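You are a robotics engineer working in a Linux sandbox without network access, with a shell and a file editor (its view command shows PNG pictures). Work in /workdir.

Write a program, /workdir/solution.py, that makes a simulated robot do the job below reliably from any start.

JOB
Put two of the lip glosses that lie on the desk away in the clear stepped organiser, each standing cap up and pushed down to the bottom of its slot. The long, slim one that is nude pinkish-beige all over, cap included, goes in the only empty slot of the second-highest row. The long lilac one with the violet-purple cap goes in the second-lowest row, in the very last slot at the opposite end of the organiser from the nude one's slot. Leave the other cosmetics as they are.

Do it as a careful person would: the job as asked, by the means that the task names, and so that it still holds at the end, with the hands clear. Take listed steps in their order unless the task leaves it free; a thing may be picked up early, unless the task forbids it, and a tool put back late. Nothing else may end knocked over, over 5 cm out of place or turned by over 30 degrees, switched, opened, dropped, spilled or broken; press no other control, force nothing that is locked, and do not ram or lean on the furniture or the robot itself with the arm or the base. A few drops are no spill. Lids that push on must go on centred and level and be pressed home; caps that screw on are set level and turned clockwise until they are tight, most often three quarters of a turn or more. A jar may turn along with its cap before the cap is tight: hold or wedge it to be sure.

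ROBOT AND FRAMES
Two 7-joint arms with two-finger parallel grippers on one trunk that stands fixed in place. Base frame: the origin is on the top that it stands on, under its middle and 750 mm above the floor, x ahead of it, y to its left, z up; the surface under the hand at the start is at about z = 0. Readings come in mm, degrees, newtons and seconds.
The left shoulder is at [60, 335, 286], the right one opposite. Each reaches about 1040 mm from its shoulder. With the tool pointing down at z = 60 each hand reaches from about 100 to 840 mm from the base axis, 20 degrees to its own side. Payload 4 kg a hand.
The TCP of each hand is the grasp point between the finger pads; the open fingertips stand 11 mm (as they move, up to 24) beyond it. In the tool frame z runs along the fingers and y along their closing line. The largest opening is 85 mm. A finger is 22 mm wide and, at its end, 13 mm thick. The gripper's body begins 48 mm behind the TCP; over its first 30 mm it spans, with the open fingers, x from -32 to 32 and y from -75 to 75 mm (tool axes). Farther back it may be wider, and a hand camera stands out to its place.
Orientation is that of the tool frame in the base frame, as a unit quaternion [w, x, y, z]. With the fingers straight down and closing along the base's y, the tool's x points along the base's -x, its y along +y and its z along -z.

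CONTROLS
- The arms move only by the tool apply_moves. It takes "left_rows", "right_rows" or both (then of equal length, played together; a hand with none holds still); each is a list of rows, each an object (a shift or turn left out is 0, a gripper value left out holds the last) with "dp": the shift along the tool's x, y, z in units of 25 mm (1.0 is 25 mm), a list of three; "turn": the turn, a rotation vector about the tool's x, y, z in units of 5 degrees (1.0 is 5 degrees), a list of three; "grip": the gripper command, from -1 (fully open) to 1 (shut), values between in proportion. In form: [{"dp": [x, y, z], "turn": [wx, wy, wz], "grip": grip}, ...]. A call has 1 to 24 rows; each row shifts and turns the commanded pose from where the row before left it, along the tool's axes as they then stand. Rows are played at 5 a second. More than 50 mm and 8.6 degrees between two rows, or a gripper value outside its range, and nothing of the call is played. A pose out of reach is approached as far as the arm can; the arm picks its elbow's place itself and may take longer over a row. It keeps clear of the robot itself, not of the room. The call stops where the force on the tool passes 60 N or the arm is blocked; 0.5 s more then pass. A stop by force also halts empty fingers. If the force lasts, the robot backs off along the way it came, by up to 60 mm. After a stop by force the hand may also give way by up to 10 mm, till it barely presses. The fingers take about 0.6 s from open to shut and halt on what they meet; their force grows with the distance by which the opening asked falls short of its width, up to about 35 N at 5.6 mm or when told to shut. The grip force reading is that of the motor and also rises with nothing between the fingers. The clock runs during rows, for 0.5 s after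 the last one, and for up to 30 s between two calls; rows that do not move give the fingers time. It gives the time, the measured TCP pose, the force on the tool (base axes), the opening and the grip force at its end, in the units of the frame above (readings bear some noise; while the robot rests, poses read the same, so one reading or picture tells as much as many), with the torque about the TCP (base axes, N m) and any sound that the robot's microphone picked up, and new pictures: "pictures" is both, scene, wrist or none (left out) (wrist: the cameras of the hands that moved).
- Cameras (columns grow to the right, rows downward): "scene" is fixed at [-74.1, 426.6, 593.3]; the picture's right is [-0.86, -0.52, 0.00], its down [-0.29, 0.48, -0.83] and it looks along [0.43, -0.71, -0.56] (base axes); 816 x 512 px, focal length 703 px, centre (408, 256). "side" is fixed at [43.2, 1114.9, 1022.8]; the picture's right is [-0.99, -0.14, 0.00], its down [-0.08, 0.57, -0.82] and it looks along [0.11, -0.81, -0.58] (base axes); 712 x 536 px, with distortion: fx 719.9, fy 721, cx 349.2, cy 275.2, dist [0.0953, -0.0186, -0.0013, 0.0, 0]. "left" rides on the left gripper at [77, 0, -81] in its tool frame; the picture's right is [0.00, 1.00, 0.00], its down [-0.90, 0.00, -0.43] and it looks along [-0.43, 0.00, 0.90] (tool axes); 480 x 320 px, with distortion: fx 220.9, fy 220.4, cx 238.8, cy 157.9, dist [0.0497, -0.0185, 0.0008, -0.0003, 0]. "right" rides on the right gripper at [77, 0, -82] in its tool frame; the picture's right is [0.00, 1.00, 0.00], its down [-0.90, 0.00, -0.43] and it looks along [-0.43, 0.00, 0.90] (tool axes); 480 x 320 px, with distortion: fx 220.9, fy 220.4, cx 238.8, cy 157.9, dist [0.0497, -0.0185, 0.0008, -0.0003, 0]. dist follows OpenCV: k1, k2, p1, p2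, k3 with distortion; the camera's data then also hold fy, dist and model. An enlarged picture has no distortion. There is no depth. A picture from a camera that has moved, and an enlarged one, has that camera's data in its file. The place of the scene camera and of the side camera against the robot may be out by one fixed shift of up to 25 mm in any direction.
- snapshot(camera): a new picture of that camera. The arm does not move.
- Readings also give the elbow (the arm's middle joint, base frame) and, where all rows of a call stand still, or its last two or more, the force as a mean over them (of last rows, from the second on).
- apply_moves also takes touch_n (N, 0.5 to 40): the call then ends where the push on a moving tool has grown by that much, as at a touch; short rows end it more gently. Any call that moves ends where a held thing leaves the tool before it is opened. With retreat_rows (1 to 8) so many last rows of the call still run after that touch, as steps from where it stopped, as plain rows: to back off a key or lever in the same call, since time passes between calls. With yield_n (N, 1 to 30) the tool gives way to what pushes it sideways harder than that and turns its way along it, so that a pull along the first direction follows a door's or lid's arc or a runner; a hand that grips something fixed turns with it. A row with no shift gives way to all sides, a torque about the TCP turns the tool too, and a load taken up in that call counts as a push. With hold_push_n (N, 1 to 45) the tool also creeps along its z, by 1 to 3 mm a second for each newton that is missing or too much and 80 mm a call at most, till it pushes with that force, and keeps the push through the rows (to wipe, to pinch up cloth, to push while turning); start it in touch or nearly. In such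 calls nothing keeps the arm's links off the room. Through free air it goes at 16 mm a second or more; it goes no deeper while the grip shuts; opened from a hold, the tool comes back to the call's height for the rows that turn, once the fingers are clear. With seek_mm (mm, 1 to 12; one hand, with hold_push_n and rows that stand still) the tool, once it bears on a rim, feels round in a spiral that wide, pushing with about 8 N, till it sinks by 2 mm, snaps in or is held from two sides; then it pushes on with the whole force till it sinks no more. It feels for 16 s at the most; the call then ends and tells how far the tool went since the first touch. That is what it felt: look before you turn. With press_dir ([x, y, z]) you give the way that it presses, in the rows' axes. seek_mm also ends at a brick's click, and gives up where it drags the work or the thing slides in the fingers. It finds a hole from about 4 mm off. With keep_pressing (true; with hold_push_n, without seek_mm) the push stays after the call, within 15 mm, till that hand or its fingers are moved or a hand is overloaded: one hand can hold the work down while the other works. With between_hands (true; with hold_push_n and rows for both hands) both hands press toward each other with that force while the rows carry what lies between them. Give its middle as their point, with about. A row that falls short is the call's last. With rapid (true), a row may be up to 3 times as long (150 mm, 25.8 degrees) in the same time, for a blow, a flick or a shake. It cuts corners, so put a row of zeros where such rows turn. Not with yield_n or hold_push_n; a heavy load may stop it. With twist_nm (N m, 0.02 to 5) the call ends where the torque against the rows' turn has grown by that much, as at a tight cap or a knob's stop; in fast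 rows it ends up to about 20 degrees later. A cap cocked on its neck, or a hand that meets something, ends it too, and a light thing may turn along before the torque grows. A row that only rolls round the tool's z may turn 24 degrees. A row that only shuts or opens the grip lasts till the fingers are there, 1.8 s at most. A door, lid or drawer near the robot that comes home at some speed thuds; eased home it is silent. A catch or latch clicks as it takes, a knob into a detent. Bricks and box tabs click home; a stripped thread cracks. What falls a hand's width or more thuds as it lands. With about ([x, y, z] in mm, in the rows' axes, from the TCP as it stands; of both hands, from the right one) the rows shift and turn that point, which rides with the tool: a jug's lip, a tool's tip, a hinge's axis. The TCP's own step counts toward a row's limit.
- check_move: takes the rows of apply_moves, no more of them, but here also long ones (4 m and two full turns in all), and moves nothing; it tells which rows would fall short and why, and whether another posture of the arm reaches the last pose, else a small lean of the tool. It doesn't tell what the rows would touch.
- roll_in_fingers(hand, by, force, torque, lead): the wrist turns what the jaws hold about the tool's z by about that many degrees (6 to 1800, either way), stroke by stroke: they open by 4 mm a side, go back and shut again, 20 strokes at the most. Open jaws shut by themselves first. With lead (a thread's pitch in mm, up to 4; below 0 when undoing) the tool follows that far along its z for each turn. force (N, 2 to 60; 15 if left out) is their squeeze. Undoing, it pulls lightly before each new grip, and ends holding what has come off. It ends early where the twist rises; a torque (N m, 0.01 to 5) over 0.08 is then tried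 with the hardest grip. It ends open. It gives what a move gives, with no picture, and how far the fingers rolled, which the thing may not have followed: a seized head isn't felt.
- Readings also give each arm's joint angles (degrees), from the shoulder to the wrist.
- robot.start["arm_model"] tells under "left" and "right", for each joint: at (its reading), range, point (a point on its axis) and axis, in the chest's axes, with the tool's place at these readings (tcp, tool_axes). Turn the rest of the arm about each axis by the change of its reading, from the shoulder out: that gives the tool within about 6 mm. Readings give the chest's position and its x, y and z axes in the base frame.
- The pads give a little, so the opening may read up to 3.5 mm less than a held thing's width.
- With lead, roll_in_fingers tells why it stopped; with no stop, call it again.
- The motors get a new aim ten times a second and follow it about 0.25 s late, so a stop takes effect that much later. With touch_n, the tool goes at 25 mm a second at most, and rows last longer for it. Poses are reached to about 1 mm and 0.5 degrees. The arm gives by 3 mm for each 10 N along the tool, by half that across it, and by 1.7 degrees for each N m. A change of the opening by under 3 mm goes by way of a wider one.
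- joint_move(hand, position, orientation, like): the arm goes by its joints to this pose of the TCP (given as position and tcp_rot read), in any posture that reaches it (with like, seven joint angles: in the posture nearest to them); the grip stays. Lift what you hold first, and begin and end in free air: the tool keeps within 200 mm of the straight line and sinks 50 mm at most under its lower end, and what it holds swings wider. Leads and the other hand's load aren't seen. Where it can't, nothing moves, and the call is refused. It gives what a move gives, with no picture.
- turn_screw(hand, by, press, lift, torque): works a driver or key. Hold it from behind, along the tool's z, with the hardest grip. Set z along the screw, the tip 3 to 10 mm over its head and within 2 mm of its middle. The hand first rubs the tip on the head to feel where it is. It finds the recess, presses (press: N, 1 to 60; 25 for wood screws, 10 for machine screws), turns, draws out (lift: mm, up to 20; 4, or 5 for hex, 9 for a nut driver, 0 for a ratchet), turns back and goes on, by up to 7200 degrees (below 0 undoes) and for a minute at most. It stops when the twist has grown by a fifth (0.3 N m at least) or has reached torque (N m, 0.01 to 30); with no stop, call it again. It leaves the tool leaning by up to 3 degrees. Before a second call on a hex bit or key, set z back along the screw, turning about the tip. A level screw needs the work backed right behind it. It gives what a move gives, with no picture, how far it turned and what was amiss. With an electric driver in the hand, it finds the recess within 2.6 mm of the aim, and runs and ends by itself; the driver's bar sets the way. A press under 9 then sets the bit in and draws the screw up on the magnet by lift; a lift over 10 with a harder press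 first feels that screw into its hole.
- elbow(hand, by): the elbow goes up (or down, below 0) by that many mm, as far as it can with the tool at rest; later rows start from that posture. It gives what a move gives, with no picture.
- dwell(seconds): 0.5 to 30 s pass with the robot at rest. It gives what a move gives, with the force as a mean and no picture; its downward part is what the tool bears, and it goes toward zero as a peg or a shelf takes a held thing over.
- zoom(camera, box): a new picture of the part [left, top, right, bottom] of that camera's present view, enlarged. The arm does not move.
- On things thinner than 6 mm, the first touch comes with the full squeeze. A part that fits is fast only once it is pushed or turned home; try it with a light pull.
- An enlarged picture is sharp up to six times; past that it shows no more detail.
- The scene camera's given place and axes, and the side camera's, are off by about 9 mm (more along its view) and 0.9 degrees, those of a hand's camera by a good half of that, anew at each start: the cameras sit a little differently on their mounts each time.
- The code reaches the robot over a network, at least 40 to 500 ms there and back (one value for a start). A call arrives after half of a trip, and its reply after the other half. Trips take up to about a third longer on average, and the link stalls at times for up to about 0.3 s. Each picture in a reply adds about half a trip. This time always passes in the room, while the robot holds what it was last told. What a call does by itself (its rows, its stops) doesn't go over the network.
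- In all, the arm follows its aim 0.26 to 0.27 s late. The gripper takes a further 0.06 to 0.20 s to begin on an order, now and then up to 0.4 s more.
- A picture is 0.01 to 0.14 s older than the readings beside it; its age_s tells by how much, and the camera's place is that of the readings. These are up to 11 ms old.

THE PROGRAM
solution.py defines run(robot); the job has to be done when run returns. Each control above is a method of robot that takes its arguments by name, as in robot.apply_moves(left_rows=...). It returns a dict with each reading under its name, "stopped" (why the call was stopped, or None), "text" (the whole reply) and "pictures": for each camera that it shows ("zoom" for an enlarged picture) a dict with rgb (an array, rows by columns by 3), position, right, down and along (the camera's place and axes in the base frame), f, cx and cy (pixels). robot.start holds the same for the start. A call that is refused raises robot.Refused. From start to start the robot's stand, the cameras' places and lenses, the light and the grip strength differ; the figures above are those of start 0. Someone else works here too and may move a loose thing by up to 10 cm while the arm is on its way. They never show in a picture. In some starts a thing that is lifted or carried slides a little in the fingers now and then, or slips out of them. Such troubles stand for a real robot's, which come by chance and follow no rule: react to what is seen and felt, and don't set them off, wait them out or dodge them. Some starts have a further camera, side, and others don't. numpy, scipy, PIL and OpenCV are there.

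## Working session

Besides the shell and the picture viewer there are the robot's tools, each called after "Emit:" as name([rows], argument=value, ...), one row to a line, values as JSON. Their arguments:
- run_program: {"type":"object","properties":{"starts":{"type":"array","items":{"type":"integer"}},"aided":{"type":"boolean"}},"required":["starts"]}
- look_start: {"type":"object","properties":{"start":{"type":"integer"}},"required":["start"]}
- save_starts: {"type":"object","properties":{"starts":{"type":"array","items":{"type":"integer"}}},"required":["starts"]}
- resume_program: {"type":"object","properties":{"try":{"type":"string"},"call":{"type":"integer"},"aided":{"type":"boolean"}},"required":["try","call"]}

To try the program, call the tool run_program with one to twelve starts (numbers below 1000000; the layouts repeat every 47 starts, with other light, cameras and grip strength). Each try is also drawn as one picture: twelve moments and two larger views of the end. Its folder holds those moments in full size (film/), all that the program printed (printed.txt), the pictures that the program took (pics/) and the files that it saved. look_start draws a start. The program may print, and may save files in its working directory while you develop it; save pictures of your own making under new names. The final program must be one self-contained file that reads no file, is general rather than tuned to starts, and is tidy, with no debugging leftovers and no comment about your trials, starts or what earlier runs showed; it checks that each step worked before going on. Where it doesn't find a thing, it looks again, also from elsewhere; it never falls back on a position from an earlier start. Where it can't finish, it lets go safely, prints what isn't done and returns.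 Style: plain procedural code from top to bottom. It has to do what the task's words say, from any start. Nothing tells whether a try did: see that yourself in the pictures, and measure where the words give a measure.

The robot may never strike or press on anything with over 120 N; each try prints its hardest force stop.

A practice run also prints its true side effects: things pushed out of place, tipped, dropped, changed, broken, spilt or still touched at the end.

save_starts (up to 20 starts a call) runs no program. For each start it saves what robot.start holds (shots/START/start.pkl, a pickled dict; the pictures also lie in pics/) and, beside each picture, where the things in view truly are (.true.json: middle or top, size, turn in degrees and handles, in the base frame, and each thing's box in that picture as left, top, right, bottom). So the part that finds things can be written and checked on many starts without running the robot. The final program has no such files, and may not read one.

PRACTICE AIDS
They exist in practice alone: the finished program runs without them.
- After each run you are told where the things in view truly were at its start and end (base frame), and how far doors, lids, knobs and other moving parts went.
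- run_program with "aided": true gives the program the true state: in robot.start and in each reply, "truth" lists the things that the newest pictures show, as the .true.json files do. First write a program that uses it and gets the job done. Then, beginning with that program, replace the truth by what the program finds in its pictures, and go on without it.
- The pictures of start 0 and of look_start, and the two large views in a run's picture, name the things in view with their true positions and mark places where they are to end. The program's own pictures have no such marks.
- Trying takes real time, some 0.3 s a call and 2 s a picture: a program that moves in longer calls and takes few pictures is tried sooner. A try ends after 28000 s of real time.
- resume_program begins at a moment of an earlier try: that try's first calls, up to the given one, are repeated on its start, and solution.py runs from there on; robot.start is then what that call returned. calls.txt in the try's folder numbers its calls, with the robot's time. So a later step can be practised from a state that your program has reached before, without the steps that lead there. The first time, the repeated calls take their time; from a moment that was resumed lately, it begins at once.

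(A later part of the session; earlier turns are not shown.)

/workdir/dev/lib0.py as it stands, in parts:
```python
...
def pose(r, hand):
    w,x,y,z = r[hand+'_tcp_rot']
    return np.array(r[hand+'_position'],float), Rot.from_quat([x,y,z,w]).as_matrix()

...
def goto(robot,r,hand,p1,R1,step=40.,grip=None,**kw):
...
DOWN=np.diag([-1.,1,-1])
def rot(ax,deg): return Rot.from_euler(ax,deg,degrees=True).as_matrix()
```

```bash
cd /workdir; cat dev/lib0.py | sed 's/^    print(hand,.*$//' > solution.py; cat >> solution.py <<'E'
LOG=open('log.txt','w')
def say(*a): print(*a,file=LOG,flush=True)
def tr(r,name):
    t=r['truth']; t=t if isinstance(t,list) else t['things']
    for x in t:
        if x['name']==name: return x
Ct=np.array([[0,1,0],[-.903,0,-.4297],[-.4297,0,.903]]).T
def look_R(c,t,yaw):
    a=np.array(t,float)-c; a/=np.linalg.norm(a)
    d=np.array([np.cos(np.radians(yaw)),np.sin(np.radians(yaw)),0]); d=d-a*(d@a); d/=np.linalg.norm(d)
    return np.stack([np.cross(d,a),d,a],1)@Ct.T
def view(robot,r,hand,c,t,yaw):
    c=np.array(c,float); R=look_R(c,t,yaw); p=c-R@np.array([77,0,-81.])
    r=goto(robot,r,hand,p,R); r=robot.dwell(seconds=0.5)
    say(hand,'view',p.round(),r[hand+'_joint angles'],r[hand+'_elbow'],np.round(pose(r,hand)[0]-p,1))
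    return r
def zoomat(robot,hand,k):
    return robot.zoom(camera=hand,box=[240-240/k,158-160/k if k>1 else 0,240+240/k,158+160/k if k>1 else 320])
def err(r,p,R):
    pp,RR=pose(r,'left'); return np.round(pp-p,1),np.round(np.degrees(Rot.from_matrix(RR@R.T).as_rotvec()),2)
def run(robot):
    r=robot.start; out={}
    dy=tr(r,'second row first slot')['top'][1]; o=np.array([387,dy-65,40.])
    out['truth']=r['truth']
    r=goto(robot,r,'right',[400,-400,300],DOWN)
    r=view(robot,r,'left',[350,60,400],[350,60,0],0); out['survey']=zoomat(robot,'left',1); out['survey2']=zoomat(robot,'left',2)
    r=view(robot,r,'left',o+[-110,0,260],o,0); out['L0']=zoomat(robot,'left',3)
    r=view(robot,r,'left',o+[-60,-90,270],o,80); out['L1']=zoomat(robot,'left',2.5)
    r=view(robot,r,'left',o+[-50,110,270],o,-15); out['L2']=zoomat(robot,'left',3)
    r=view(robot,r,'left',[380,28+dy,330],[380,28+dy,0],90); out['nude']=zoomat(robot,'left',3)
    r=view(robot,r,'left',[266,8+dy,330],[266,8+dy,0],0); out['lilac']=zoomat(robot,'left',3)
    for p,R in ((np.array([380,200+dy,70.]),DOWN),(np.array([400,220+dy,70.]),rot('z',90)@DOWN)):
        r=goto(robot,r,'left',p+[0,0,150],R,grip=0.5)
        r=goto(robot,r,'left',p,R); say('first',*err(r,p,R))
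        for k in range(3):
            r=goto(robot,r,'left',p,R); say(' corr',*err(r,p,R))
        for k in range(1,5):
            r=robot.apply_moves(left_rows=[{'dp':[0,0,.2]}]*2,touch_n=3); say(' down',*err(r,p-[0,0,10*k],R))
    r=goto(robot,r,'left',[380,400,300],DOWN,grip=-1)
    r=view(robot,r,'right',o+[-110,0,260],o,0); out['R0']=zoomat(robot,'right',3)
    r=view(robot,r,'right',o+[-60,-90,270],o,80); out['R1']=zoomat(robot,'right',2.5)
    r=view(robot,r,'right',o+[-50,110,270],o,-15); out['R2']=zoomat(robot,'right',3)
    pickle.dump(out,open('out.pkl','wb'))
E
```

```text
(no output)
```

Emit:
run_program(starts=[1,6,8,10,24,26], aided=true)

```text
start 1: the program ran to its end; ended at 67 s after 48 calls; force stops 0; side effects: none; picture: runs/006_start1/film.png
truly, at the start (base frame, mm): slim nude lip gloss middle [364.0, 126.0, 7.0], turned -83.0 degrees; third row sixth slot top [402.0, -29.0, 16.0], turned -89.0 degrees; lilac lip gloss middle [266.0, 95.0, 8.0], turned -6.0 degrees; second row first slot top [375.0, 100.0, 8.0], turned -89.0 degrees; brick-red lip gloss wand middle [428.0, -30.0, 95.0], turned -90.0 degrees; pink rosette lip gloss wand middle [427.0, 26.0, 102.0], turned -90.0 degrees; dark teal lip gloss wand middle [427.0, 53.0, 103.0], turned -90.0 degrees; dove-topped lip gloss wand middle [428.0, -4.0, 93.0], turned -90.0 degrees; pink pearl lip gloss wand middle [402.0, -5.0, 77.0], turned -90.0 degrees; black-capped terracotta lip gloss wand middle [402.0, 19.0, 78.0], turned -90.0 degrees; plum lip gloss wand middle [427.0, 78.0, 103.0], turned -90.0 degrees; black-capped rosewood lip gloss wand middle [401.0, 45.0, 78.0], turned -90.0 degrees; beige square lip gloss wand middle [427.0, 100.0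, 103.0], turned -90.0 degrees; square mauve-pink lip gloss wand middle [401.0, 74.0, 78.0], turned -90.0 degrees; brick-red lip gloss middle [428.0, -30.0, 71.0], turned -90.0 degrees; pink rosette lip gloss middle [429.0, 26.0, 75.0], turned -90.0 degrees
truly, at the end (base frame, mm): slim nude lip gloss middle [364.0, 126.0, 7.0], turned -83.0 degrees; third row sixth slot top [402.0, -29.0, 16.0], turned -89.0 degrees; lilac lip gloss middle [266.0, 95.0, 8.0], turned -6.0 degrees; second row first slot top [375.0, 100.0, 8.0], turned -89.0 degrees; beige square lip gloss wand middle [427.0, 100.0, 103.0], turned -90.0 degrees; plum lip gloss wand middle [427.0, 78.0, 103.0], turned -90.0 degrees; dark teal lip gloss wand middle [427.0, 53.0, 103.0], turned -90.0 degrees; square dusty pink lip gloss wand middle [401.0, 99.0, 79.0], turned -90.0 degrees; square mauve-pink lip gloss wand middle [401.0, 74.0, 78.0], turned -90.0 degrees; pink rosette lip gloss wand middle [427.0, 26.0, 102.0], turned -90.0 degrees; black-capped rosewood lip gloss wand middle [401.0, 45.0, 78.0], turned -90.0 degrees; black-capped terracotta lip gloss wand middle [402.0, 19.0, 78.0], turned -90.0 degrees; beige square lip gloss middle [427.0, 100.0, 74.0], turned -90.0 degrees; plum lip gloss middle [427.0, 78.0, 75.0], turned -90.0 degrees; dove-topped lip gloss wand middle [428.0, -4.0, 93.0], turned -90.0 degrees; dark teal lip gloss middle [427.0, 53.0, 75.0], turned -90.0 degrees
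truly, parts that move: grey-blue click pen button slides from 0 (shut) to 5 (open) mm: -0 at the start, -0 to -0 on the way, -0 at the end; white and lime pen button slides from 0 (shut) to 5 (open) mm: -0 at the start, -0 to -0 on the way, -0 at the end; powder compact lid turns from 0 (shut) to 100 (open) degrees: 0.1 at the start, 0.1 to 0.1 on the way, 0.1 at the end

start 6: the program ran to its end; ended at 60 s after 48 calls; force stops 0; side effects: none; picture: runs/006_start6/film.png
truly, at the start (base frame, mm): slim nude lip gloss middle [364.0, 26.0, 7.0], turned -83.0 degrees; third row sixth slot top [402.0, -129.0, 16.0], turned -89.0 degrees; lilac lip gloss middle [266.0, -5.0, 8.0], turned -6.0 degrees; second row first slot top [375.0, 0.0, 8.0], turned -89.0 degrees; beige square lip gloss wand middle [427.0, 0.0, 103.0], turned -90.0 degrees; grey-blue glasses sleeve middle [593.0, -345.0, 122.0], turned -90.0 degrees; black sunglasses middle [548.0, -381.0, 94.0], turned -98.0 degrees; small wire sunglasses middle [528.0, -331.0, 65.0], turned -90.0 degrees; pale pink basket left handle middle [569.0, -290.0, 79.0], turned to -0.0 degrees (shut 0.0, open 104.0); plum lip gloss wand middle [427.0, -22.0, 103.0], turned -90.0 degrees; brick-red lip gloss wand middle [428.0, -130.0, 95.0], turned -90.0 degrees; square dusty pink lip gloss wand middle [401.0, -1.0, 79.0], turned -90.0 degrees; dark teal lip gloss wand middle [427.0, -47.0, 103.0], turned -90.0 degrees; square mauve-pink lip gloss wand middle [401.0, -27.0, 78.0], turned -90.0 degrees; pale pink basket right handle middle [569.0, -401.0, 79.0], turned to -0.0 degrees (shut 0.0, open 104.0); beige square lip gloss middle [427.0, 0.0, 74.0], turned -90.0 degrees
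truly, at the end (base frame, mm): slim nude lip gloss middle [364.0, 26.0, 7.0], turned -83.0 degrees; third row sixth slot top [402.0, -129.0, 16.0], turned -89.0 degrees; lilac lip gloss middle [266.0, -5.0, 8.0], turned -6.0 degrees; second row first slot top [375.0, 0.0, 8.0], turned -89.0 degrees; beige square lip gloss wand middle [427.0, 0.0, 103.0], turned -90.0 degrees; plum lip gloss wand middle [427.0, -22.0, 103.0], turned -90.0 degrees; dark teal lip gloss wand middle [427.0, -47.0, 103.0], turned -90.0 degrees; square dusty pink lip gloss wand middle [401.0, -1.0, 79.0], turned -90.0 degrees; square mauve-pink lip gloss wand middle [401.0, -27.0, 78.0], turned -90.0 degrees; pink rosette lip gloss wand middle [427.0, -74.0, 102.0], turned -90.0 degrees; black-capped rosewood lip gloss wand middle [401.0, -55.0, 78.0], turned -90.0 degrees; black-capped terracotta lip gloss wand middle [402.0, -81.0, 78.0], turned -90.0 degrees; beige square lip gloss middle [427.0, 0.0, 74.0], turned -90.0 degrees; plum lip gloss middle [427.0, -22.0, 75.0], turned -90.0 degrees; dove-topped lip gloss wand middle [428.0, -104.0, 93.0], turned -90.0 degrees; dark teal lip gloss middle [427.0, -47.0, 75.0], turned -90.0 degrees
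truly, parts that move: pale pink basket left handle turns from 0 (shut) to 104 (open) degrees: -0 at the start, -0 to -0 on the way, -0 at the end; pale pink basket right handle turns from 0 (shut) to 104 (open) degrees: -0 at the start, -0 to -0 on the way, -0 at the end; grey-blue click pen button slides from 0 (shut) to 5 (open) mm: -0 at the start, -0 to -0 on the way, -0 at the end; grey-blue basket left handle turns from 0 (shut) to 104 (open) degrees: -0 at the start, -0 to -0 on the way, -0 at the end

start 8: the program ran to its end; ended at 67 s after 48 calls; force stops 0; side effects: none; picture: runs/006_start8/film.png
truly, at the start (base frame, mm): slim nude lip gloss middle [364.0, 76.0, 7.0], turned -83.0 degrees; third row sixth slot top [402.0, -79.0, 16.0], turned -89.0 degrees; lilac lip gloss middle [266.0, 45.0, 8.0], turned -6.0 degrees; second row first slot top [375.0, 50.0, 8.0], turned -89.0 degrees; brick-red lip gloss wand middle [428.0, -80.0, 95.0], turned -90.0 degrees; pink rosette lip gloss wand middle [427.0, -24.0, 102.0], turned -90.0 degrees; dove-topped lip gloss wand middle [428.0, -54.0, 93.0], turned -90.0 degrees; dark teal lip gloss wand middle [427.0, 3.0, 103.0], turned -90.0 degrees; pink pearl lip gloss wand middle [402.0, -55.0, 77.0], turned -90.0 degrees; black-capped terracotta lip gloss wand middle [402.0, -31.0, 78.0], turned -90.0 degrees; lilac highlighter pen cap middle [570.0, 365.0, 123.0], turned -58.0 degrees; plum lip gloss wand middle [427.0, 28.0, 103.0], turned -90.0 degrees; grey-capped pen cap middle [556.0, 376.0, 119.0], turned -59.0 degrees; brick-red lip gloss middle [428.0, -80.0, 71.0], turned -90.0 degrees; black-capped rosewood lip gloss wand middle [401.0, -5.0, 78.0], turned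 -90.0 degrees; green-capped pen cap middle [552.0, 392.0, 123.0], turned -59.0 degrees
truly, at the end (base frame, mm): slim nude lip gloss middle [364.0, 76.0, 7.0], turned -83.0 degrees; third row sixth slot top [402.0, -79.0, 16.0], turned -89.0 degrees; lilac lip gloss middle [266.0, 45.0, 8.0], turned -6.0 degrees; second row first slot top [375.0, 50.0, 8.0], turned -89.0 degrees; beige square lip gloss wand middle [427.0, 50.0, 103.0], turned -90.0 degrees; plum lip gloss wand middle [427.0, 28.0, 103.0], turned -90.0 degrees; dark teal lip gloss wand middle [427.0, 3.0, 103.0], turned -90.0 degrees; square dusty pink lip gloss wand middle [401.0, 49.0, 79.0], turned -90.0 degrees; square mauve-pink lip gloss wand middle [401.0, 24.0, 78.0], turned -90.0 degrees; pink rosette lip gloss wand middle [427.0, -24.0, 102.0], turned -90.0 degrees; black-capped rosewood lip gloss wand middle [401.0, -5.0, 78.0], turned -90.0 degrees; black-capped terracotta lip gloss wand middle [402.0, -31.0, 78.0], turned -90.0 degrees; beige square lip gloss middle [427.0, 50.0, 74.0], turned -90.0 degrees; plum lip gloss middle [427.0, 28.0, 75.0], turned -90.0 degrees; dove-topped lip gloss wand middle [428.0, -54.0, 93.0], turned -90.0 degrees; dark teal lip gloss middle [427.0, 3.0, 75.0], turned -90.0 degrees
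truly, parts that move: white and lime pen button slides from 0 (shut) to 5 (open) mm: -0 at the start, -0 to -0 on the way, -0 at the end; grey-blue click pen button slides from 0 (shut) to 5 (open) mm: -0 at the start, -0 to -0 on the way, -0 at the end; powder compact lid turns from 0 (shut) to 100 (open) degrees: 0.1 at the start, 0.1 to 0.1 on the way, 0.1 at the end

start 10: the program ran to its end; ended at 62 s after 48 calls; force stops 0; side effects: none; picture: runs/006_start10/film.png
truly, at the start (base frame, mm): slim nude lip gloss middle [364.0, 126.0, 7.0], turned -83.0 degrees; third row sixth slot top [402.0, -29.0, 16.0], turned -89.0 degrees; lilac lip gloss middle [266.0, 95.0, 8.0], turned -6.0 degrees; second row first slot top [375.0, 100.0, 8.0], turned -89.0 degrees; brick-red lip gloss wand middle [428.0, -30.0, 95.0], turned -90.0 degrees; pink rosette lip gloss wand middle [427.0, 26.0, 102.0], turned -90.0 degrees; dove-topped lip gloss wand middle [428.0, -4.0, 93.0], turned -90.0 degrees; dark teal lip gloss wand middle [427.0, 53.0, 103.0], turned -90.0 degrees; pink pearl lip gloss wand middle [402.0, -5.0, 77.0], turned -90.0 degrees; black-capped terracotta lip gloss wand middle [402.0, 19.0, 78.0], turned -90.0 degrees; plum lip gloss wand middle [427.0, 78.0, 103.0], turned -90.0 degrees; brick-red lip gloss middle [428.0, -30.0, 71.0], turned -90.0 degrees; black-capped rosewood lip gloss wand middle [401.0, 45.0, 78.0], turned -90.0 degrees; dove-topped lip gloss middle [428.0, -3.0, 65.0], turned -90.0 degrees; pink rosette lip gloss middle [429.0, 26.0, 75.0], turned -90.0 degrees; beige square lip gloss wand middle [427.0, 100.0, 103.0], turned -90.0 degrees
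truly, at the end (base frame, mm): slim nude lip gloss middle [364.0, 126.0, 7.0], turned -83.0 degrees; third row sixth slot top [402.0, -29.0, 16.0], turned -89.0 degrees; lilac lip gloss middle [266.0, 95.0, 8.0], turned -6.0 degrees; second row first slot top [375.0, 100.0, 8.0], turned -89.0 degrees; beige square lip gloss wand middle [427.0, 100.0, 103.0], turned -90.0 degrees; plum lip gloss wand middle [427.0, 78.0, 103.0], turned -90.0 degrees; dark teal lip gloss wand middle [427.0, 53.0, 103.0], turned -90.0 degrees; square dusty pink lip gloss wand middle [401.0, 99.0, 79.0], turned -90.0 degrees; square mauve-pink lip gloss wand middle [401.0, 73.0, 78.0], turned -90.0 degrees; pink rosette lip gloss wand middle [427.0, 26.0, 102.0], turned -90.0 degrees; black-capped rosewood lip gloss wand middle [401.0, 45.0, 78.0], turned -90.0 degrees; black-capped terracotta lip gloss wand middle [402.0, 19.0, 78.0], turned -90.0 degrees; beige square lip gloss middle [427.0, 100.0, 74.0], turned -90.0 degrees; plum lip gloss middle [427.0, 78.0, 75.0], turned -90.0 degrees; dove-topped lip gloss wand middle [428.0, -4.0, 93.0], turned -90.0 degrees; dark teal lip gloss middle [427.0, 53.0, 75.0], turned -90.0 degrees
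truly, parts that move: powder compact lid turns from 0 (shut) to 100 (open) degrees: 0.1 at the start, 0.1 to 0.1 on the way, 0.1 at the end; white and lime pen button slides from 0 (shut) to 5 (open) mm: -0 at the start, -0 to -0 on the way, -0 at the end

start 24: the program ran to its end; ended at 63 s after 48 calls; force stops 0; side effects: none; picture: runs/006_start24/film.png
truly, at the start (base frame, mm): slim nude lip gloss middle [364.0, 26.0, 7.0], turned -83.0 degrees; third row sixth slot top [402.0, -129.0, 16.0], turned -89.0 degrees; lilac lip gloss middle [266.0, -5.0, 8.0], turned -6.0 degrees; second row first slot top [375.0, 0.0, 8.0], turned -89.0 degrees; brick-red lip gloss wand middle [428.0, -130.0, 95.0], turned -90.0 degrees; pink rosette lip gloss wand middle [427.0, -74.0, 102.0], turned -90.0 degrees; beige square lip gloss wand middle [427.0, 0.0, 103.0], turned -90.0 degrees; dove-topped lip gloss wand middle [428.0, -104.0, 93.0], turned -90.0 degrees; dark teal lip gloss wand middle [427.0, -47.0, 103.0], turned -90.0 degrees; pink pearl lip gloss wand middle [402.0, -105.0, 77.0], turned -90.0 degrees; plum lip gloss wand middle [427.0, -22.0, 103.0], turned -90.0 degrees; square dusty pink lip gloss wand middle [401.0, -1.0, 79.0], turned -90.0 degrees; black-capped terracotta lip gloss wand middle [402.0, -81.0, 78.0], turned -90.0 degrees; black-capped rosewood lip gloss wand middle [401.0, -55.0, 78.0], turned -90.0 degrees; lilac highlighter pen cap middle [570.0, 315.0, 123.0], turned -58.0 degrees; brick-red lip gloss middle [428.0, -130.0, 71.0], turned -90.0 degrees
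truly, at the end (base frame, mm): slim nude lip gloss middle [364.0, 26.0, 7.0], turned -83.0 degrees; third row sixth slot top [402.0, -129.0, 16.0], turned -89.0 degrees; lilac lip gloss middle [266.0, -5.0, 8.0], turned -6.0 degrees; second row first slot top [375.0, 0.0, 8.0], turned -89.0 degrees; beige square lip gloss wand middle [427.0, 0.0, 103.0], turned -90.0 degrees; plum lip gloss wand middle [427.0, -22.0, 103.0], turned -90.0 degrees; dark teal lip gloss wand middle [427.0, -47.0, 103.0], turned -90.0 degrees; square dusty pink lip gloss wand middle [401.0, -1.0, 79.0], turned -90.0 degrees; square mauve-pink lip gloss wand middle [401.0, -26.0, 78.0], turned -90.0 degrees; pink rosette lip gloss wand middle [427.0, -74.0, 102.0], turned -90.0 degrees; black-capped rosewood lip gloss wand middle [401.0, -55.0, 78.0], turned -90.0 degrees; black-capped terracotta lip gloss wand middle [402.0, -81.0, 78.0], turned -90.0 degrees; plum lip gloss middle [427.0, -22.0, 75.0], turned -90.0 degrees; beige square lip gloss middle [427.0, 0.0, 74.0], turned -90.0 degrees; dove-topped lip gloss wand middle [428.0, -104.0, 93.0], turned -90.0 degrees; dark teal lip gloss middle [427.0, -47.0, 75.0], turned -90.0 degrees
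truly, parts that move: pale pink basket right handle turns from 0 (shut) to 104 (open) degrees: -0 at the start, -0 to -0 on the way, -0 at the end; grey-blue basket left handle turns from 0 (shut) to 104 (open) degrees: -0 at the start, -0 to -0 on the way, -0 at the end; powder compact lid turns from 0 (shut) to 100 (open) degrees: 0.1 at the start, 0.1 to 0.1 on the way, 0.1 at the end

start 26: the program ran to its end; ended at 61 s after 48 calls; force stops 0; side effects: none; picture: runs/006_start26/film.png
truly, at the start (base frame, mm): slim nude lip gloss middle [364.0, 76.0, 7.0], turned -83.0 degrees; third row sixth slot top [402.0, -79.0, 16.0], turned -89.0 degrees; lilac lip gloss middle [266.0, 45.0, 8.0], turned -6.0 degrees; second row first slot top [375.0, 50.0, 8.0], turned -89.0 degrees; brick-red lip gloss wand middle [428.0, -80.0, 95.0], turned -90.0 degrees; lilac highlighter pen cap middle [570.0, 365.0, 123.0], turned -58.0 degrees; grey-capped pen cap middle [556.0, 376.0, 119.0], turned -59.0 degrees; pink rosette lip gloss wand middle [427.0, -24.0, 102.0], turned -90.0 degrees; green-capped pen cap middle [552.0, 392.0, 123.0], turned -59.0 degrees; dove-topped lip gloss wand middle [428.0, -54.0, 93.0], turned -90.0 degrees; dark teal lip gloss wand middle [427.0, 3.0, 103.0], turned -90.0 degrees; pink pearl lip gloss wand middle [402.0, -55.0, 77.0], turned -90.0 degrees; black-capped terracotta lip gloss wand middle [402.0, -31.0, 78.0], turned -90.0 degrees; mint pen cap middle [566.0, 421.0, 130.0], turned -59.0 degrees; black gel pen cap middle [615.0, 380.0, 138.0], turned -59.0 degrees; gold pen cap middle [618.0, 396.0, 148.0], turned -59.0 degrees
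truly, at the end (base frame, mm): slim nude lip gloss middle [364.0, 76.0, 7.0], turned -83.0 degrees; third row sixth slot top [402.0, -79.0, 16.0], turned -89.0 degrees; lilac lip gloss middle [266.0, 45.0, 8.0], turned -6.0 degrees; second row first slot top [375.0, 50.0, 8.0], turned -89.0 degrees; beige square lip gloss wand middle [427.0, 50.0, 103.0], turned -90.0 degrees; plum lip gloss wand middle [427.0, 28.0, 103.0], turned -90.0 degrees; dark teal lip gloss wand middle [427.0, 3.0, 103.0], turned -90.0 degrees; square dusty pink lip gloss wand middle [401.0, 49.0, 79.0], turned -90.0 degrees; square mauve-pink lip gloss wand middle [401.0, 24.0, 78.0], turned -90.0 degrees; pink rosette lip gloss wand middle [427.0, -24.0, 102.0], turned -90.0 degrees; black-capped rosewood lip gloss wand middle [401.0, -5.0, 78.0], turned -90.0 degrees; black-capped terracotta lip gloss wand middle [402.0, -31.0, 78.0], turned -90.0 degrees; beige square lip gloss middle [427.0, 50.0, 74.0], turned -90.0 degrees; plum lip gloss middle [427.0, 28.0, 75.0], turned -90.0 degrees; dove-topped lip gloss wand middle [428.0, -54.0, 93.0], turned -90.0 degrees; dark teal lip gloss middle [427.0, 3.0, 75.0], turned -90.0 degrees
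truly, parts that move: powder compact lid turns from 0 (shut) to 100 (open) degrees: 0.1 at the start, 0.1 to 0.1 on the way, 0.1 at the end; grey-blue basket left handle turns from 0 (shut) to 104 (open) degrees: -0 at the start, -0 to -0 on the way, -0 at the end
```

```bash
cd /workdir; cat runs/006_start1/log.txt; grep -v view runs/006_start24/log.txt; python3 - <<'E'
import pickle, numpy as np
from PIL import Image
W=Image.new('RGB',(1440,1280))
for i,s in enumerate([1,8,10,24]):
    o=pickle.load(open(f'runs/006_start{s}/out.pkl','rb'))
    for j,k in enumerate(['survey','nude','lilac']):
        W.paste(Image.fromarray(o[k]['pictures']['zoom']['rgb']),(j*480,i*320))
W.save('pics/m.png')
E
```

```text
left view [385.  60. 294.] [1.2, 46.5, -65.1, 68.7, 19.3, 101.1, 119.3] [362.6, 331.2, 583.7] [ 1.8  1.8 -0.3]
left view [350.  35. 216.] [4.4, 35.1, -63.2, 96.5, 30.2, 70.1, 105.5] [297.6, 320.6, 635.0] [-0.8 -3.4  2.1]
left view [353.  10. 223.] [16.9, 19.8, -41.3, 106.0, 20.9, 50.0, 32.5] [192.9, 293.6, 683.4] [-0.8  0.6 -1.5]
left view [388. 100. 222.] [-23.5, 47.8, -79.0, 97.0, 26.5, 70.6, 138.7] [339.2, 461.3, 573.3] [-1.3  0.1 -0.7]
left view [380. 163. 224.] [-43.9, 21.7, -64.3, 116.5, -6.3, 45.8, 76.9] [158.3, 441.4, 679.7] [1.5 0.3 1.8]
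left view [301. 108. 224.] [-11.3, 44.2, -72.5, 97.2, 19.7, 82.1, 114.2] [339.4, 392.9, 590.7] [ 0.2  0.3 -0.5]
first [-0.5  4.1 -3.5] [ 0.23  0.   -0.34]
 corr [ 0.1 -0.9  0.9] [ 0.23 -0.11  0.34]
 corr [-0.5 -0.4  0.8] [-0.23  0.11 -0.34]
 corr [-0.2  0.3  0.8] [-0.23  0.11  0.23]
 down [-0.7 -0.6  1.4] [-0.34  0.23  0.23]
 down [-0.6 -0.6  0.1] [-0.23  0.11  0.23]
 down [-0.3 -0.6  0. ] [-0.23  0.23  0.23]
 down [ 0.5 -0.9  0.2] [-0.34  0.23  0.23]
first [ 2.3  0.2 -1. ] [ 0.    0.16 -0.16]
 corr [-1.   0.3  1.1] [ 0.    0.   -0.16]
 corr [-0.1 -1.2 -0.6] [ 0.    0.   -0.16]
 corr [-0.2 -1.   0.4] [0.   0.16 0.32]
 down [-0.8  0.2  0.5] [0.   0.16 0.32]
 down [-0.3  0.4  0.5] [0.   0.16 0.32]
 down [-0.2 -0.8  0.6] [0.   0.16 0.32]
 down [-0.6 -1.8  1.2] [0.   0.16 0.16]
right view [350.  35. 216.] [18.8, 37.7, -53.5, 87.1, 28.5, 71.9, 104.1] [301.6, -252.7, 622.6] [-0.5  0.  -1.3]
right view [353.  10. 223.] [17.1, 41.8, -68.6, 90.9, 47.4, 82.5, 166.6] [324.2, -260.6, 604.3] [ 2.3 -1.1 -0.2]
right view [388. 100. 222.] [40.3, 58.3, -40.4, 39.8, 26.5, 109.5, 97.4] [337.4, -104.8, 508.6] [-1.3  0.8  0.2]
first [0.5 0.7 1. ] [ 0.23  0.   -0.23]
 corr [-0.2  0.2  0.1] [-0.23 -0.34 -0.23]
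 corr [ 0.5 -0.8  0.4] [-0.11  0.46  0.34]
 corr [-1.1 -0.5  0.1] [ 0.23  0.   -0.23]
 down [-1.7  0.6 -0.5] [ 0.23  0.   -0.23]
 down [-1.7  0.   0.8] [ 0.23  0.   -0.23]
 down [-1.  -0.8 -0.6] [ 0.23  0.   -0.23]
 down [-1.4 -0.7 -0.6] [ 0.23  0.   -0.23]
first [-0.6 -0.7 -2.1] [-0.08  0.24 -0.08]
 corr [0.5 0.1 0.8] [-0.16  0.    0.4 ]
 corr [-0.8 -0.3  0.5] [ 0.24 -0.41 -0.16]
 corr [0.3 0.5 0.6] [-0.16  0.   -0.08]
 down [-0.4  0.4  0.2] [-0.08  0.08 -0.08]
 down [-0.2  0.5  0.6] [-0.08  0.08 -0.08]
 down [ 0.1 -0.5  0.1] [-0.08  0.08 -0.08]
 down [-0.3  0.8  0.5] [-0.16  0.   -0.08]
```

View /workdir/pics/m.png

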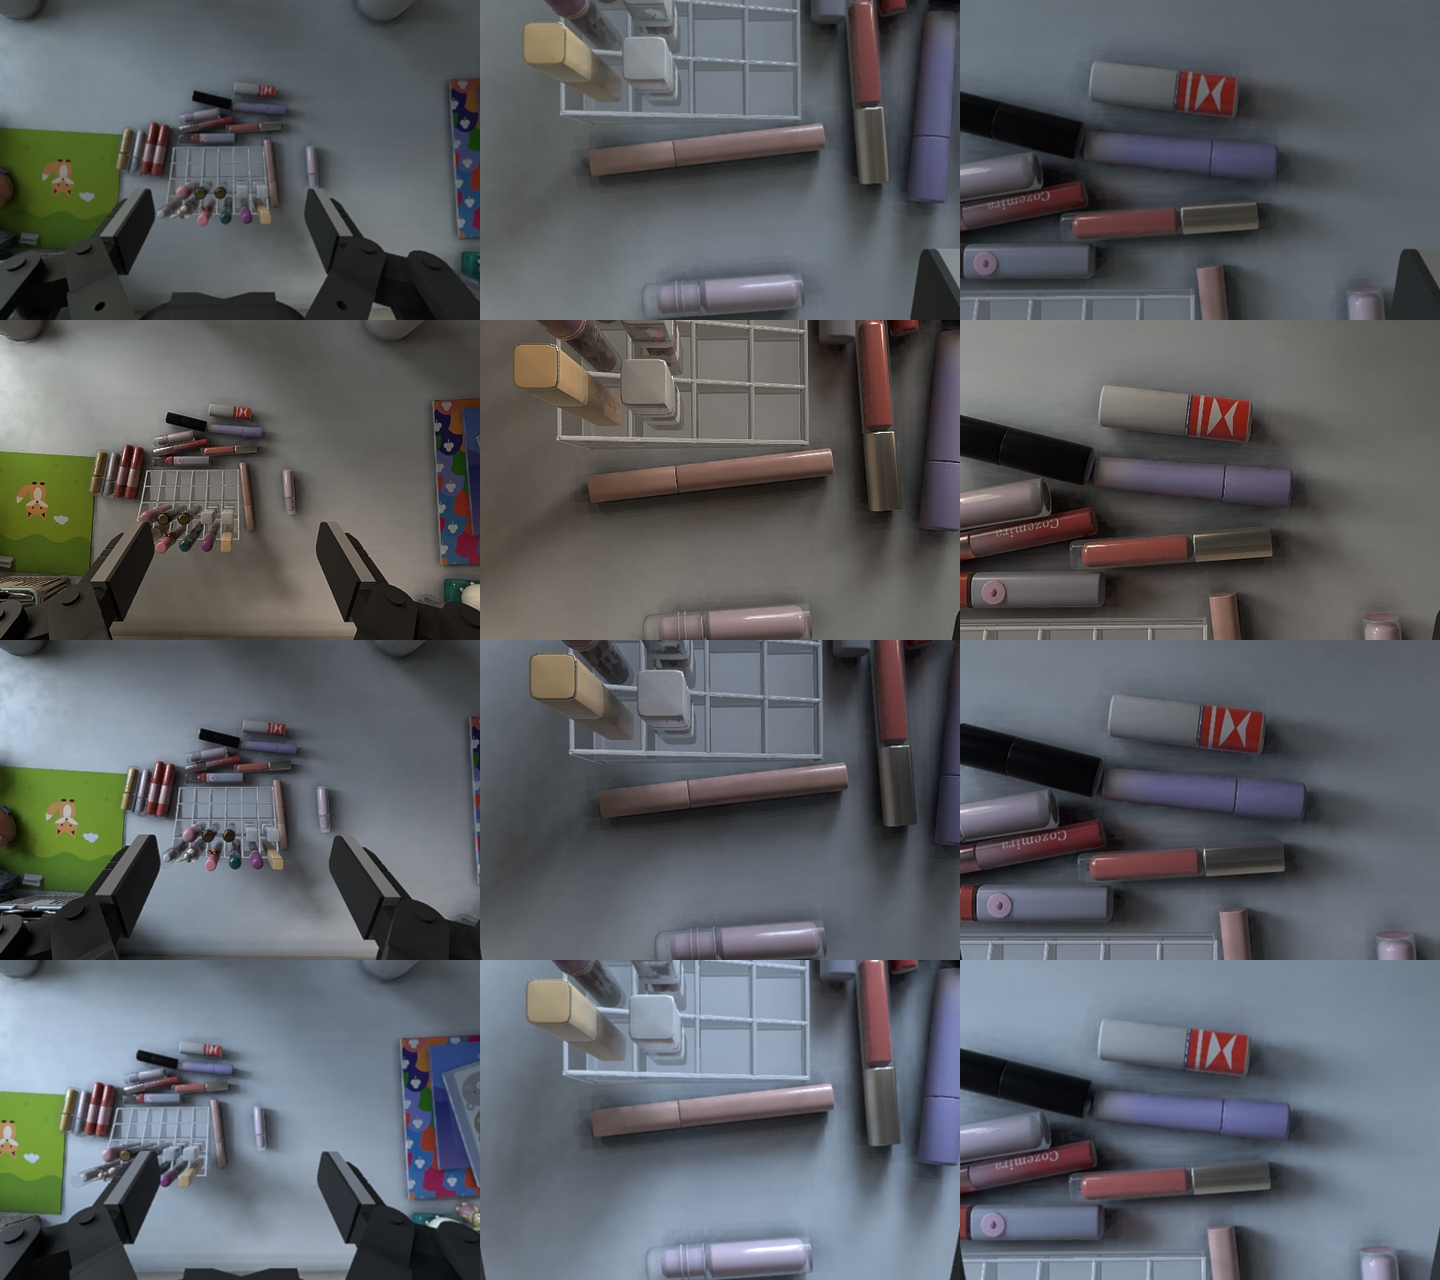

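```bash
cd /workdir; cat > dev/p1_head.py <<'E'
"""Stand the nude and the lilac lip gloss in their slots of the stepped organiser.

The hand cameras find everything, and are calibrated on the organiser's white rim.
A gloss that lies hemmed in is pinched at a free end and laid on open desk. The left
hand takes it by the body and offers the cap; the right hand takes the cap from above,
lowers the gloss into its slot until it feels the bottom, lets go and looks at it.
Lengths are in mm, in the base frame unless said otherwise.
"""
import cv2
import numpy as np
from scipy.ndimage import gaussian_filter, gaussian_filter1d
from scipy.optimize import least_squares
from scipy.spatial.transform import Rotation

# The organiser: 6 x 4 slots. Rim and floor heights are listed from its low side.
COLUMNS, ROWS, PITCH = 6, 4, 25.9
RIM_Z = (19.8, 30.9, 42.9, 56.8, 71.0)
FLOOR_Z = (2.0, 8.0, 16.0, 31.0)
TALLEST = 150.0                      # top of what stands in the two high rows

# The glosses. Seam: from the foot. Tint: log(R/G), log(B/G) against the desk.
NUDE = dict(name="nude gloss", length=120.0, seam=76.0, radii=(6.55, 6.55, 6.55),
            tint=(0.33, -0.10), coloured_from=0.0, cap_grip=15.0)
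LILAC = dict(name="lilac gloss", length=98.0, seam=64.0, radii=(7.3, 8.8, 9.3),
             tint=(0.15, 0.27), coloured_from=18.0, cap_grip=20.0)

# The hand, in its tool frame.
TIP = 24.0                           # nearly shut fingertips stand this far beyond the TCP
CAMERA_AT = np.array([77.0, 0.0, -81.0])
CAMERA_AXES = np.array([[0.0, 1.0, 0.0], [-0.903, 0.0, -0.43], [-0.43, 0.0, 0.903]]).T
UP = np.array([0.0, 0.0, 1.0])


class Setback(Exception):
    """A step did not work."""


# ---------------------------------------------------------------- geometry

def unit(v):
    return v / np.linalg.norm(v, axis=-1, keepdims=True)


def level(degrees):
    """The level unit vector with this heading."""
    return np.array([np.cos(np.radians(degrees)), np.sin(np.radians(degrees)), 0.0])


def heading(v):
    return np.degrees(np.arctan2(v[1], v[0]))


def turn(axis, degrees):
    return Rotation.from_rotvec(np.radians(degrees) * np.asarray(axis, float)).as_matrix()


def rotation_vector(matrix):
    return np.degrees(Rotation.from_matrix(matrix).as_rotvec())


def pointing_down(yaw):
    """Tool axes with the fingers straight down; at yaw 0 the camera is on the robot's side."""
    return turn(UP, yaw) @ np.diag([-1.0, 1.0, -1.0])


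def floor_grid(x_range, y_range, step, z):
    x, y = np.meshgrid(np.arange(*x_range, step), np.arange(*y_range, step), indexing="ij")
    return np.dstack([x, y, np.full_like(x, z, dtype=float)])


# ---------------------------------------------------------------- pictures

def read_picture(picture):
    """An enlarged picture with its brightness, and its tint against the grey desk."""
    log = np.log(picture["rgb"].astype(np.float32) + 6.0)
    tint = cv2.GaussianBlur(log[..., [0, 2]] - log[..., 1:2], (0, 0), 0.6)
    flat = tint[::3, ::3].reshape(-1, 2)
    grey = np.median(flat, axis=0)
    for reach in (0.12, 0.08):
        near = np.linalg.norm(flat - grey, axis=1) < reach
        grey = np.median(flat[near], axis=0) if near.any() else grey
    axes = np.stack([picture["right"], picture["down"], picture["along"]], axis=1)
    return dict(light=log.mean(axis=2), tint=tint - grey, f=picture["f"],
                centre=np.array([picture["cx"], picture["cy"]]),
                position=np.array(picture["position"], float),
                axes=Rotation.from_matrix(axes).as_matrix())


def corrected(shot, mount):
    """The shot with the camera's mounting error (shift in mm, turn in 0.01 rad) put right."""
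    return dict(shot, position=shot["position"] + shot["axes"] @ mount[:3],
                axes=shot["axes"] @ Rotation.from_rotvec(mount[3:] / 100).as_matrix())


def project(shot, points):
    local = (points - shot["position"]) @ shot["axes"]
    return local[..., :2] / np.maximum(local[..., 2:], 1.0) * shot["f"] + shot["centre"]


def sample(image, pixels):
    """Values of the image at a 2-D array of pixels; NaN outside it."""
    pixels = pixels.astype(np.float32)
    return cv2.remap(image, pixels[..., 0], pixels[..., 1], cv2.INTER_LINEAR,
                     borderMode=cv2.BORDER_CONSTANT, borderValue=(np.nan,) * 4)


E
cat > dev/p2_rack.py <<'E'
# ---------------------------------------------------------------- the organiser
# Its pose, "rack", is x, y and the heading from its low side to its high side.

def rim_point(rack, column, row):
    """Points of the rim, counted in slots from the low left corner."""
    column, row = np.broadcast_arrays(np.asarray(column, float), np.asarray(row, float))
    return (np.array([rack[0], rack[1], 0.0])
            + (column[..., None] - COLUMNS / 2) * PITCH * level(rack[2] - 90)
            + (row[..., None] - ROWS / 2) * PITCH * level(rack[2])
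            + np.interp(row, range(ROWS + 1), RIM_Z)[..., None] * UP)


def slot_floor(rack, column, row):
    return np.append(rim_point(rack, column + 0.5, row + 0.5)[:2], FLOOR_Z[row])


def in_rack_axes(rack, points):
    """Distances from the organiser's middle: along its rows, and toward its high side."""
    offset = points - np.array([rack[0], rack[1], 0.0])
    return offset @ level(rack[2] - 90), offset @ level(rack[2])


def rim_samples(fractions):
    """Places on the rim's bars: column, row, and 1 where the bar runs along a row."""
    return np.array([(c, r + k, 0) for c in range(COLUMNS + 1) for r in range(ROWS) for k in fractions]
                    + [(c + k, r, 1) for c in range(COLUMNS) for r in range(ROWS + 1) for k in fractions])


def search_rack(shot, middle, reach, headings):
    """The pose near middle at which the rim's bars lie best on thin bright lines."""
    step, border = 1.5, 66
    span = reach + border * step
    bars = rim_samples((0.25, 0.75))
    curvature = {}
    for row in np.unique(bars[:, 1]):
        grid = floor_grid((middle[0] - span[0], middle[0] + span[0]),
                          (middle[1] - span[1], middle[1] + span[1]), step,
                          np.interp(row, range(ROWS + 1), RIM_Z))
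        light = sample(cv2.GaussianBlur(shot["light"], (0, 0), shot["f"] / 500), project(shot, grid))
        curvature[row] = [np.nan_to_num(gaussian_filter(light, 1.0, order=order))
                          for order in ((2, 0), (1, 1), (0, 2))]
    size = np.array(grid.shape[:2]) - 2 * border
    best = (-np.inf, None)
    for angle in headings:
        c, s = level(angle)[:2]
        offsets = np.round(rim_point((0, 0, angle), bars[:, 0], bars[:, 1])[:, :2] / step).astype(int) + border
        score = np.zeros(size, np.float32)
        for row, (xx, xy, yy) in curvature.items():
            along_heading = c * c * xx + 2 * c * s * xy + s * s * yy
            along_rows = xx + yy - along_heading
            across, along = (along_heading, along_rows) if row % 1 == 0 else (along_rows, along_heading)
            line = np.clip(-across - np.abs(along), 0, 0.02)
            for i, j in offsets[bars[:, 1] == row]:
                score += line[i:i + size[0], j:j + size[1]]
        i, j = np.unravel_index(score.argmax(), score.shape)
        if score[i, j] > best[0]:
            best = (score[i, j], np.append(grid[i + border, j + border, :2], angle))
    return best[1]


def trace_rim(shot, rack, reach):
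    """Where the picture shows the rim's bars, within reach of where the pose puts them."""
    bars = rim_samples((0.2, 0.4, 0.6, 0.8))
    points = rim_point(rack, bars[:, 0], bars[:, 1])
    pixels = project(shot, points)
    ahead = rim_point(rack, bars[:, 0] + 0.01 * bars[:, 2], bars[:, 1] + 0.01 * (1 - bars[:, 2]))
    along = unit(project(shot, ahead) - pixels)
    across = along[:, ::-1] * (1, -1)
    scale = shot["f"] / np.linalg.norm(points - shot["position"], axis=1)
    offsets = np.arange(-reach - 1.6, reach + 1.61, 0.1)
    profile = np.mean([sample(shot["light"], pixels[:, None] + scale[:, None, None]
                              * (offsets[:, None] * across[:, None] + k * along[:, None]))
                       for k in (-1.6, -0.8, 0.0, 0.8, 1.6)], axis=0)
    profile = gaussian_filter1d(profile, 3.5, axis=1, mode="nearest")
    ridge = np.nan_to_num(profile[:, 16:-16] - np.maximum(profile[:, :-32], profile[:, 32:]))
    seen = ridge.max(axis=1) > 0.05
    found = pixels + across * (offsets[16:-16][ridge.argmax(axis=1)] * scale)[:, None]
    return bars[seen], found[seen], (across / scale[:, None])[seen]


def rim_misfit(shot, rack, trace):
    bars, found, across = trace
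    return ((project(shot, rim_point(rack, bars[:, 0], bars[:, 1])) - found) * across).sum(axis=1)


def rim_share(shot, rack):
    """The share of the three low bars along the rows, and those between, that lie as posed."""
    trace = trace_rim(shot, rack, 2.0)
    good = (np.abs(rim_misfit(shot, rack, trace)) < 0.6) & (trace[0][:, 1] <= 2)
    return good.sum() / (rim_samples((0.2, 0.4, 0.6, 0.8))[:, 1] <= 2).sum()


def fit_mount(shots, rack):
    """A camera's mounting error and the organiser's pose, from views at different headings."""
    seen_at = [search_rack(shot, rack, np.array([36, 36]), rack[2] + np.arange(-6, 7, 1.5)) for shot in shots]
    traces = [trace_rim(shot, pose, 4.0) for shot, pose in zip(shots, seen_at)]
    guess = np.concatenate([np.zeros(6), np.median(seen_at, axis=0)])

    def misfit(x):
        return np.concatenate([rim_misfit(corrected(shot, x[:6]), x[6:], trace)
                               for shot, trace in zip(shots, traces)] + [x[:3] / 20, x[3:6] / 3])

    for reach in (4.0, 2.5, 1.5, 1.5):
        guess = least_squares(misfit, guess, loss="soft_l1" if reach > 3 else "cauchy", f_scale=reach / 6).x
        traces = [trace_rim(corrected(shot, guess[:6]), guess[6:], reach) for shot in shots]
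    share = min(rim_share(corrected(shot, guess[:6]), guess[6:]) for shot in shots)
    return guess[:6], guess[6:], share


def fit_rack(shot, rack):
    """The organiser's exact pose in a shot of a calibrated camera."""
    for reach in (4.0, 2.0, 1.5):
        trace = trace_rim(shot, rack, reach)
        if len(trace[0]) > 20:
            rack = least_squares(lambda x: rim_misfit(shot, x, trace), rack, loss="cauchy", f_scale=reach / 6).x
    return rack, rim_share(shot, rack)


def slot_colour(shots, rack, column, row):
    """How coloured the middle of a slot looks in the least hidden view; near 0 when empty."""
    around = np.array([[0, 0, 0], [3, 0, 0], [-3, 0, 0], [0, 3, 0], [0, -3, 0]])
    points = slot_floor(rack, column, row) + np.arange(8, 50, 2)[:, None, None] * UP + around
    return min(np.nan_to_num(np.linalg.norm(sample(shot["tint"], project(shot, points)), axis=2), nan=1.0).mean()
               for shot in shots)


E
cat > dev/t_rack.py <<'E'
import pickle,time,sys
exec(open('dev/p1_head.py').read()+open('dev/p2_rack.py').read())
np.set_printoptions(precision=2,suppress=True,linewidth=150)
CAL={}
for s in [1,6,8,10,24,26]:
    o=pickle.load(open(f'runs/006_start{s}/out.pkl','rb'))
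    S={k:read_picture(v['pictures']['zoom']) for k,v in o.items() if k!='truth'}
    t=time.time(); rack=search_rack(S['survey'],(370,0),np.array([150,220]),np.arange(0,360,3)); t1=time.time()-t
    print(s,'coarse',rack,round(t1,1))
    for h in 'LR':
        t=time.time(); m,r,sh=fit_mount([S[h+str(i)] for i in range(3)],rack)
        print('  ',h,m,r,round(sh,2),round(time.time()-t,1),slot_floor(r,0,1)[:2],slot_floor(r,5,2)[:2])
        CAL[s,h]=(m,r)
    m,r=CAL[s,'L']
    print('   colour',np.array([slot_colour([corrected(S['L'+str(i)],m) for i in range(3)],r,c,2) for c in range(6)]), [ (fit_rack(corrected(S[k],m),r)[0]-r) for k in ('nude','survey2')])
pickle.dump(CAL,open('dev/cal6.pkl','wb'))
E
python3 dev/t_rack.py
```

```text
1 coarse [410.5  26.    0. ] 2.6
   L [  8.9  -10.1   -4.16  -6.26   5.15 -36.97] [395.05  54.28  22.1 ] 0.18 0.5 [358.69 109.4 ] [431.4   -0.85]
   R [ 3.88  1.16 -0.74 -0.   -1.27  3.21] [387.91  34.23  -1.32] 0.94 0.3 [376.46  99.27] [399.37 -30.8 ]
   colour [0.03 0.09 0.13 0.11 0.19 0.01] [array([5.22, 4.59, 4.4 ]), array([ 2.5 ,  1.93, -0.94])]
6 coarse [392.5 -82.    0. ] 2.6
   L [-14.44  -2.73  -2.25  -0.33   6.33 -16.63] [404.79 -53.05  11.18] 0.08 0.4 [379.53   7.96] [ 430.04 -114.07]
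   R [ 5.09  3.19  2.42  0.68 -1.36  4.59] [387.62 -65.18  -1.87] 0.94 0.3 [376.79  -0.05] [ 398.45 -130.32]
   colour [0.06 0.03 0.02 0.11 0.12 0.06] [array([0., 0., 0.]), array([ 5.07, -2.75, -0.98])]
8 coarse [389.5 -16.    0. ] 2.5
   L [ 4.14  1.21  0.31  0.71 -0.95  1.53] [388.14 -14.09  -0.26] 0.95 0.3 [375.48  50.72] [400.8 -78.9]
   R [ 1.87  6.51  2.11  0.24 -0.57  4.16] [388.52 -14.65  -2.27] 0.91 0.3 [378.14  50.56] [398.89 -79.86]
   colour [0.1  0.11 0.15 0.13 0.24 0.01] [array([-1.48, -0.  ,  0.12]), array([-1.28, -1.26,  0.13])]
10 coarse [385.   39.5   0. ] 2.6
   L [-0.64  5.6   5.3   0.54 -1.17  1.26] [388.22  35.71  -0.43] 0.91 0.3 [375.76 100.56] [400.68 -29.13]
   R [ 3.5  -1.47  3.78  1.15 -0.63  1.89] [388.4   35.19  -0.25] 0.97 0.3 [375.74 100.  ] [401.06 -29.62]
   colour [0.1  0.11 0.11 0.09 0.17 0.01] [array([-1.29, -0.15,  0.23]), array([-0.46, -1.22,  0.19])]
24 coarse [383.5 -67.    0. ] 2.6
   L [-0.09  6.   -3.57  0.57  0.26  1.06] [388.35 -65.6   -0.06] 0.91 0.3 [375.47  -0.84] [ 401.23 -130.37]
   R [ 1.41  3.03 -1.62  0.28 -0.69  3.34] [388.   -65.27  -0.97] 0.94 0.3 [376.14  -0.31] [ 399.85 -130.23]
   colour [0.08 0.1  0.1  0.09 0.15 0.01] [array([-0.71,  0.08,  0.15]), array([-1.8 , -1.25,  0.1 ])]
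26 coarse [386.5  -8.5   0. ] 3.2
   L [-2.27 -0.6  -2.06 -0.43 -0.97  2.19] [388.09 -14.34  -0.28] 0.92 0.3 [375.45  50.47] [400.73 -79.15]
   R [-36.71 -24.43  -1.21  -8.84   9.49 -34.97] [410.41  -5.83  22.49] 0.26 0.4 [373.68  49.04] [447.13 -60.71]
   colour [0.09 0.1  0.12 0.12 0.24 0.01] [array([-1.21, -0.24,  0.21]), array([-1.48, -1.31,  0.14])]
```

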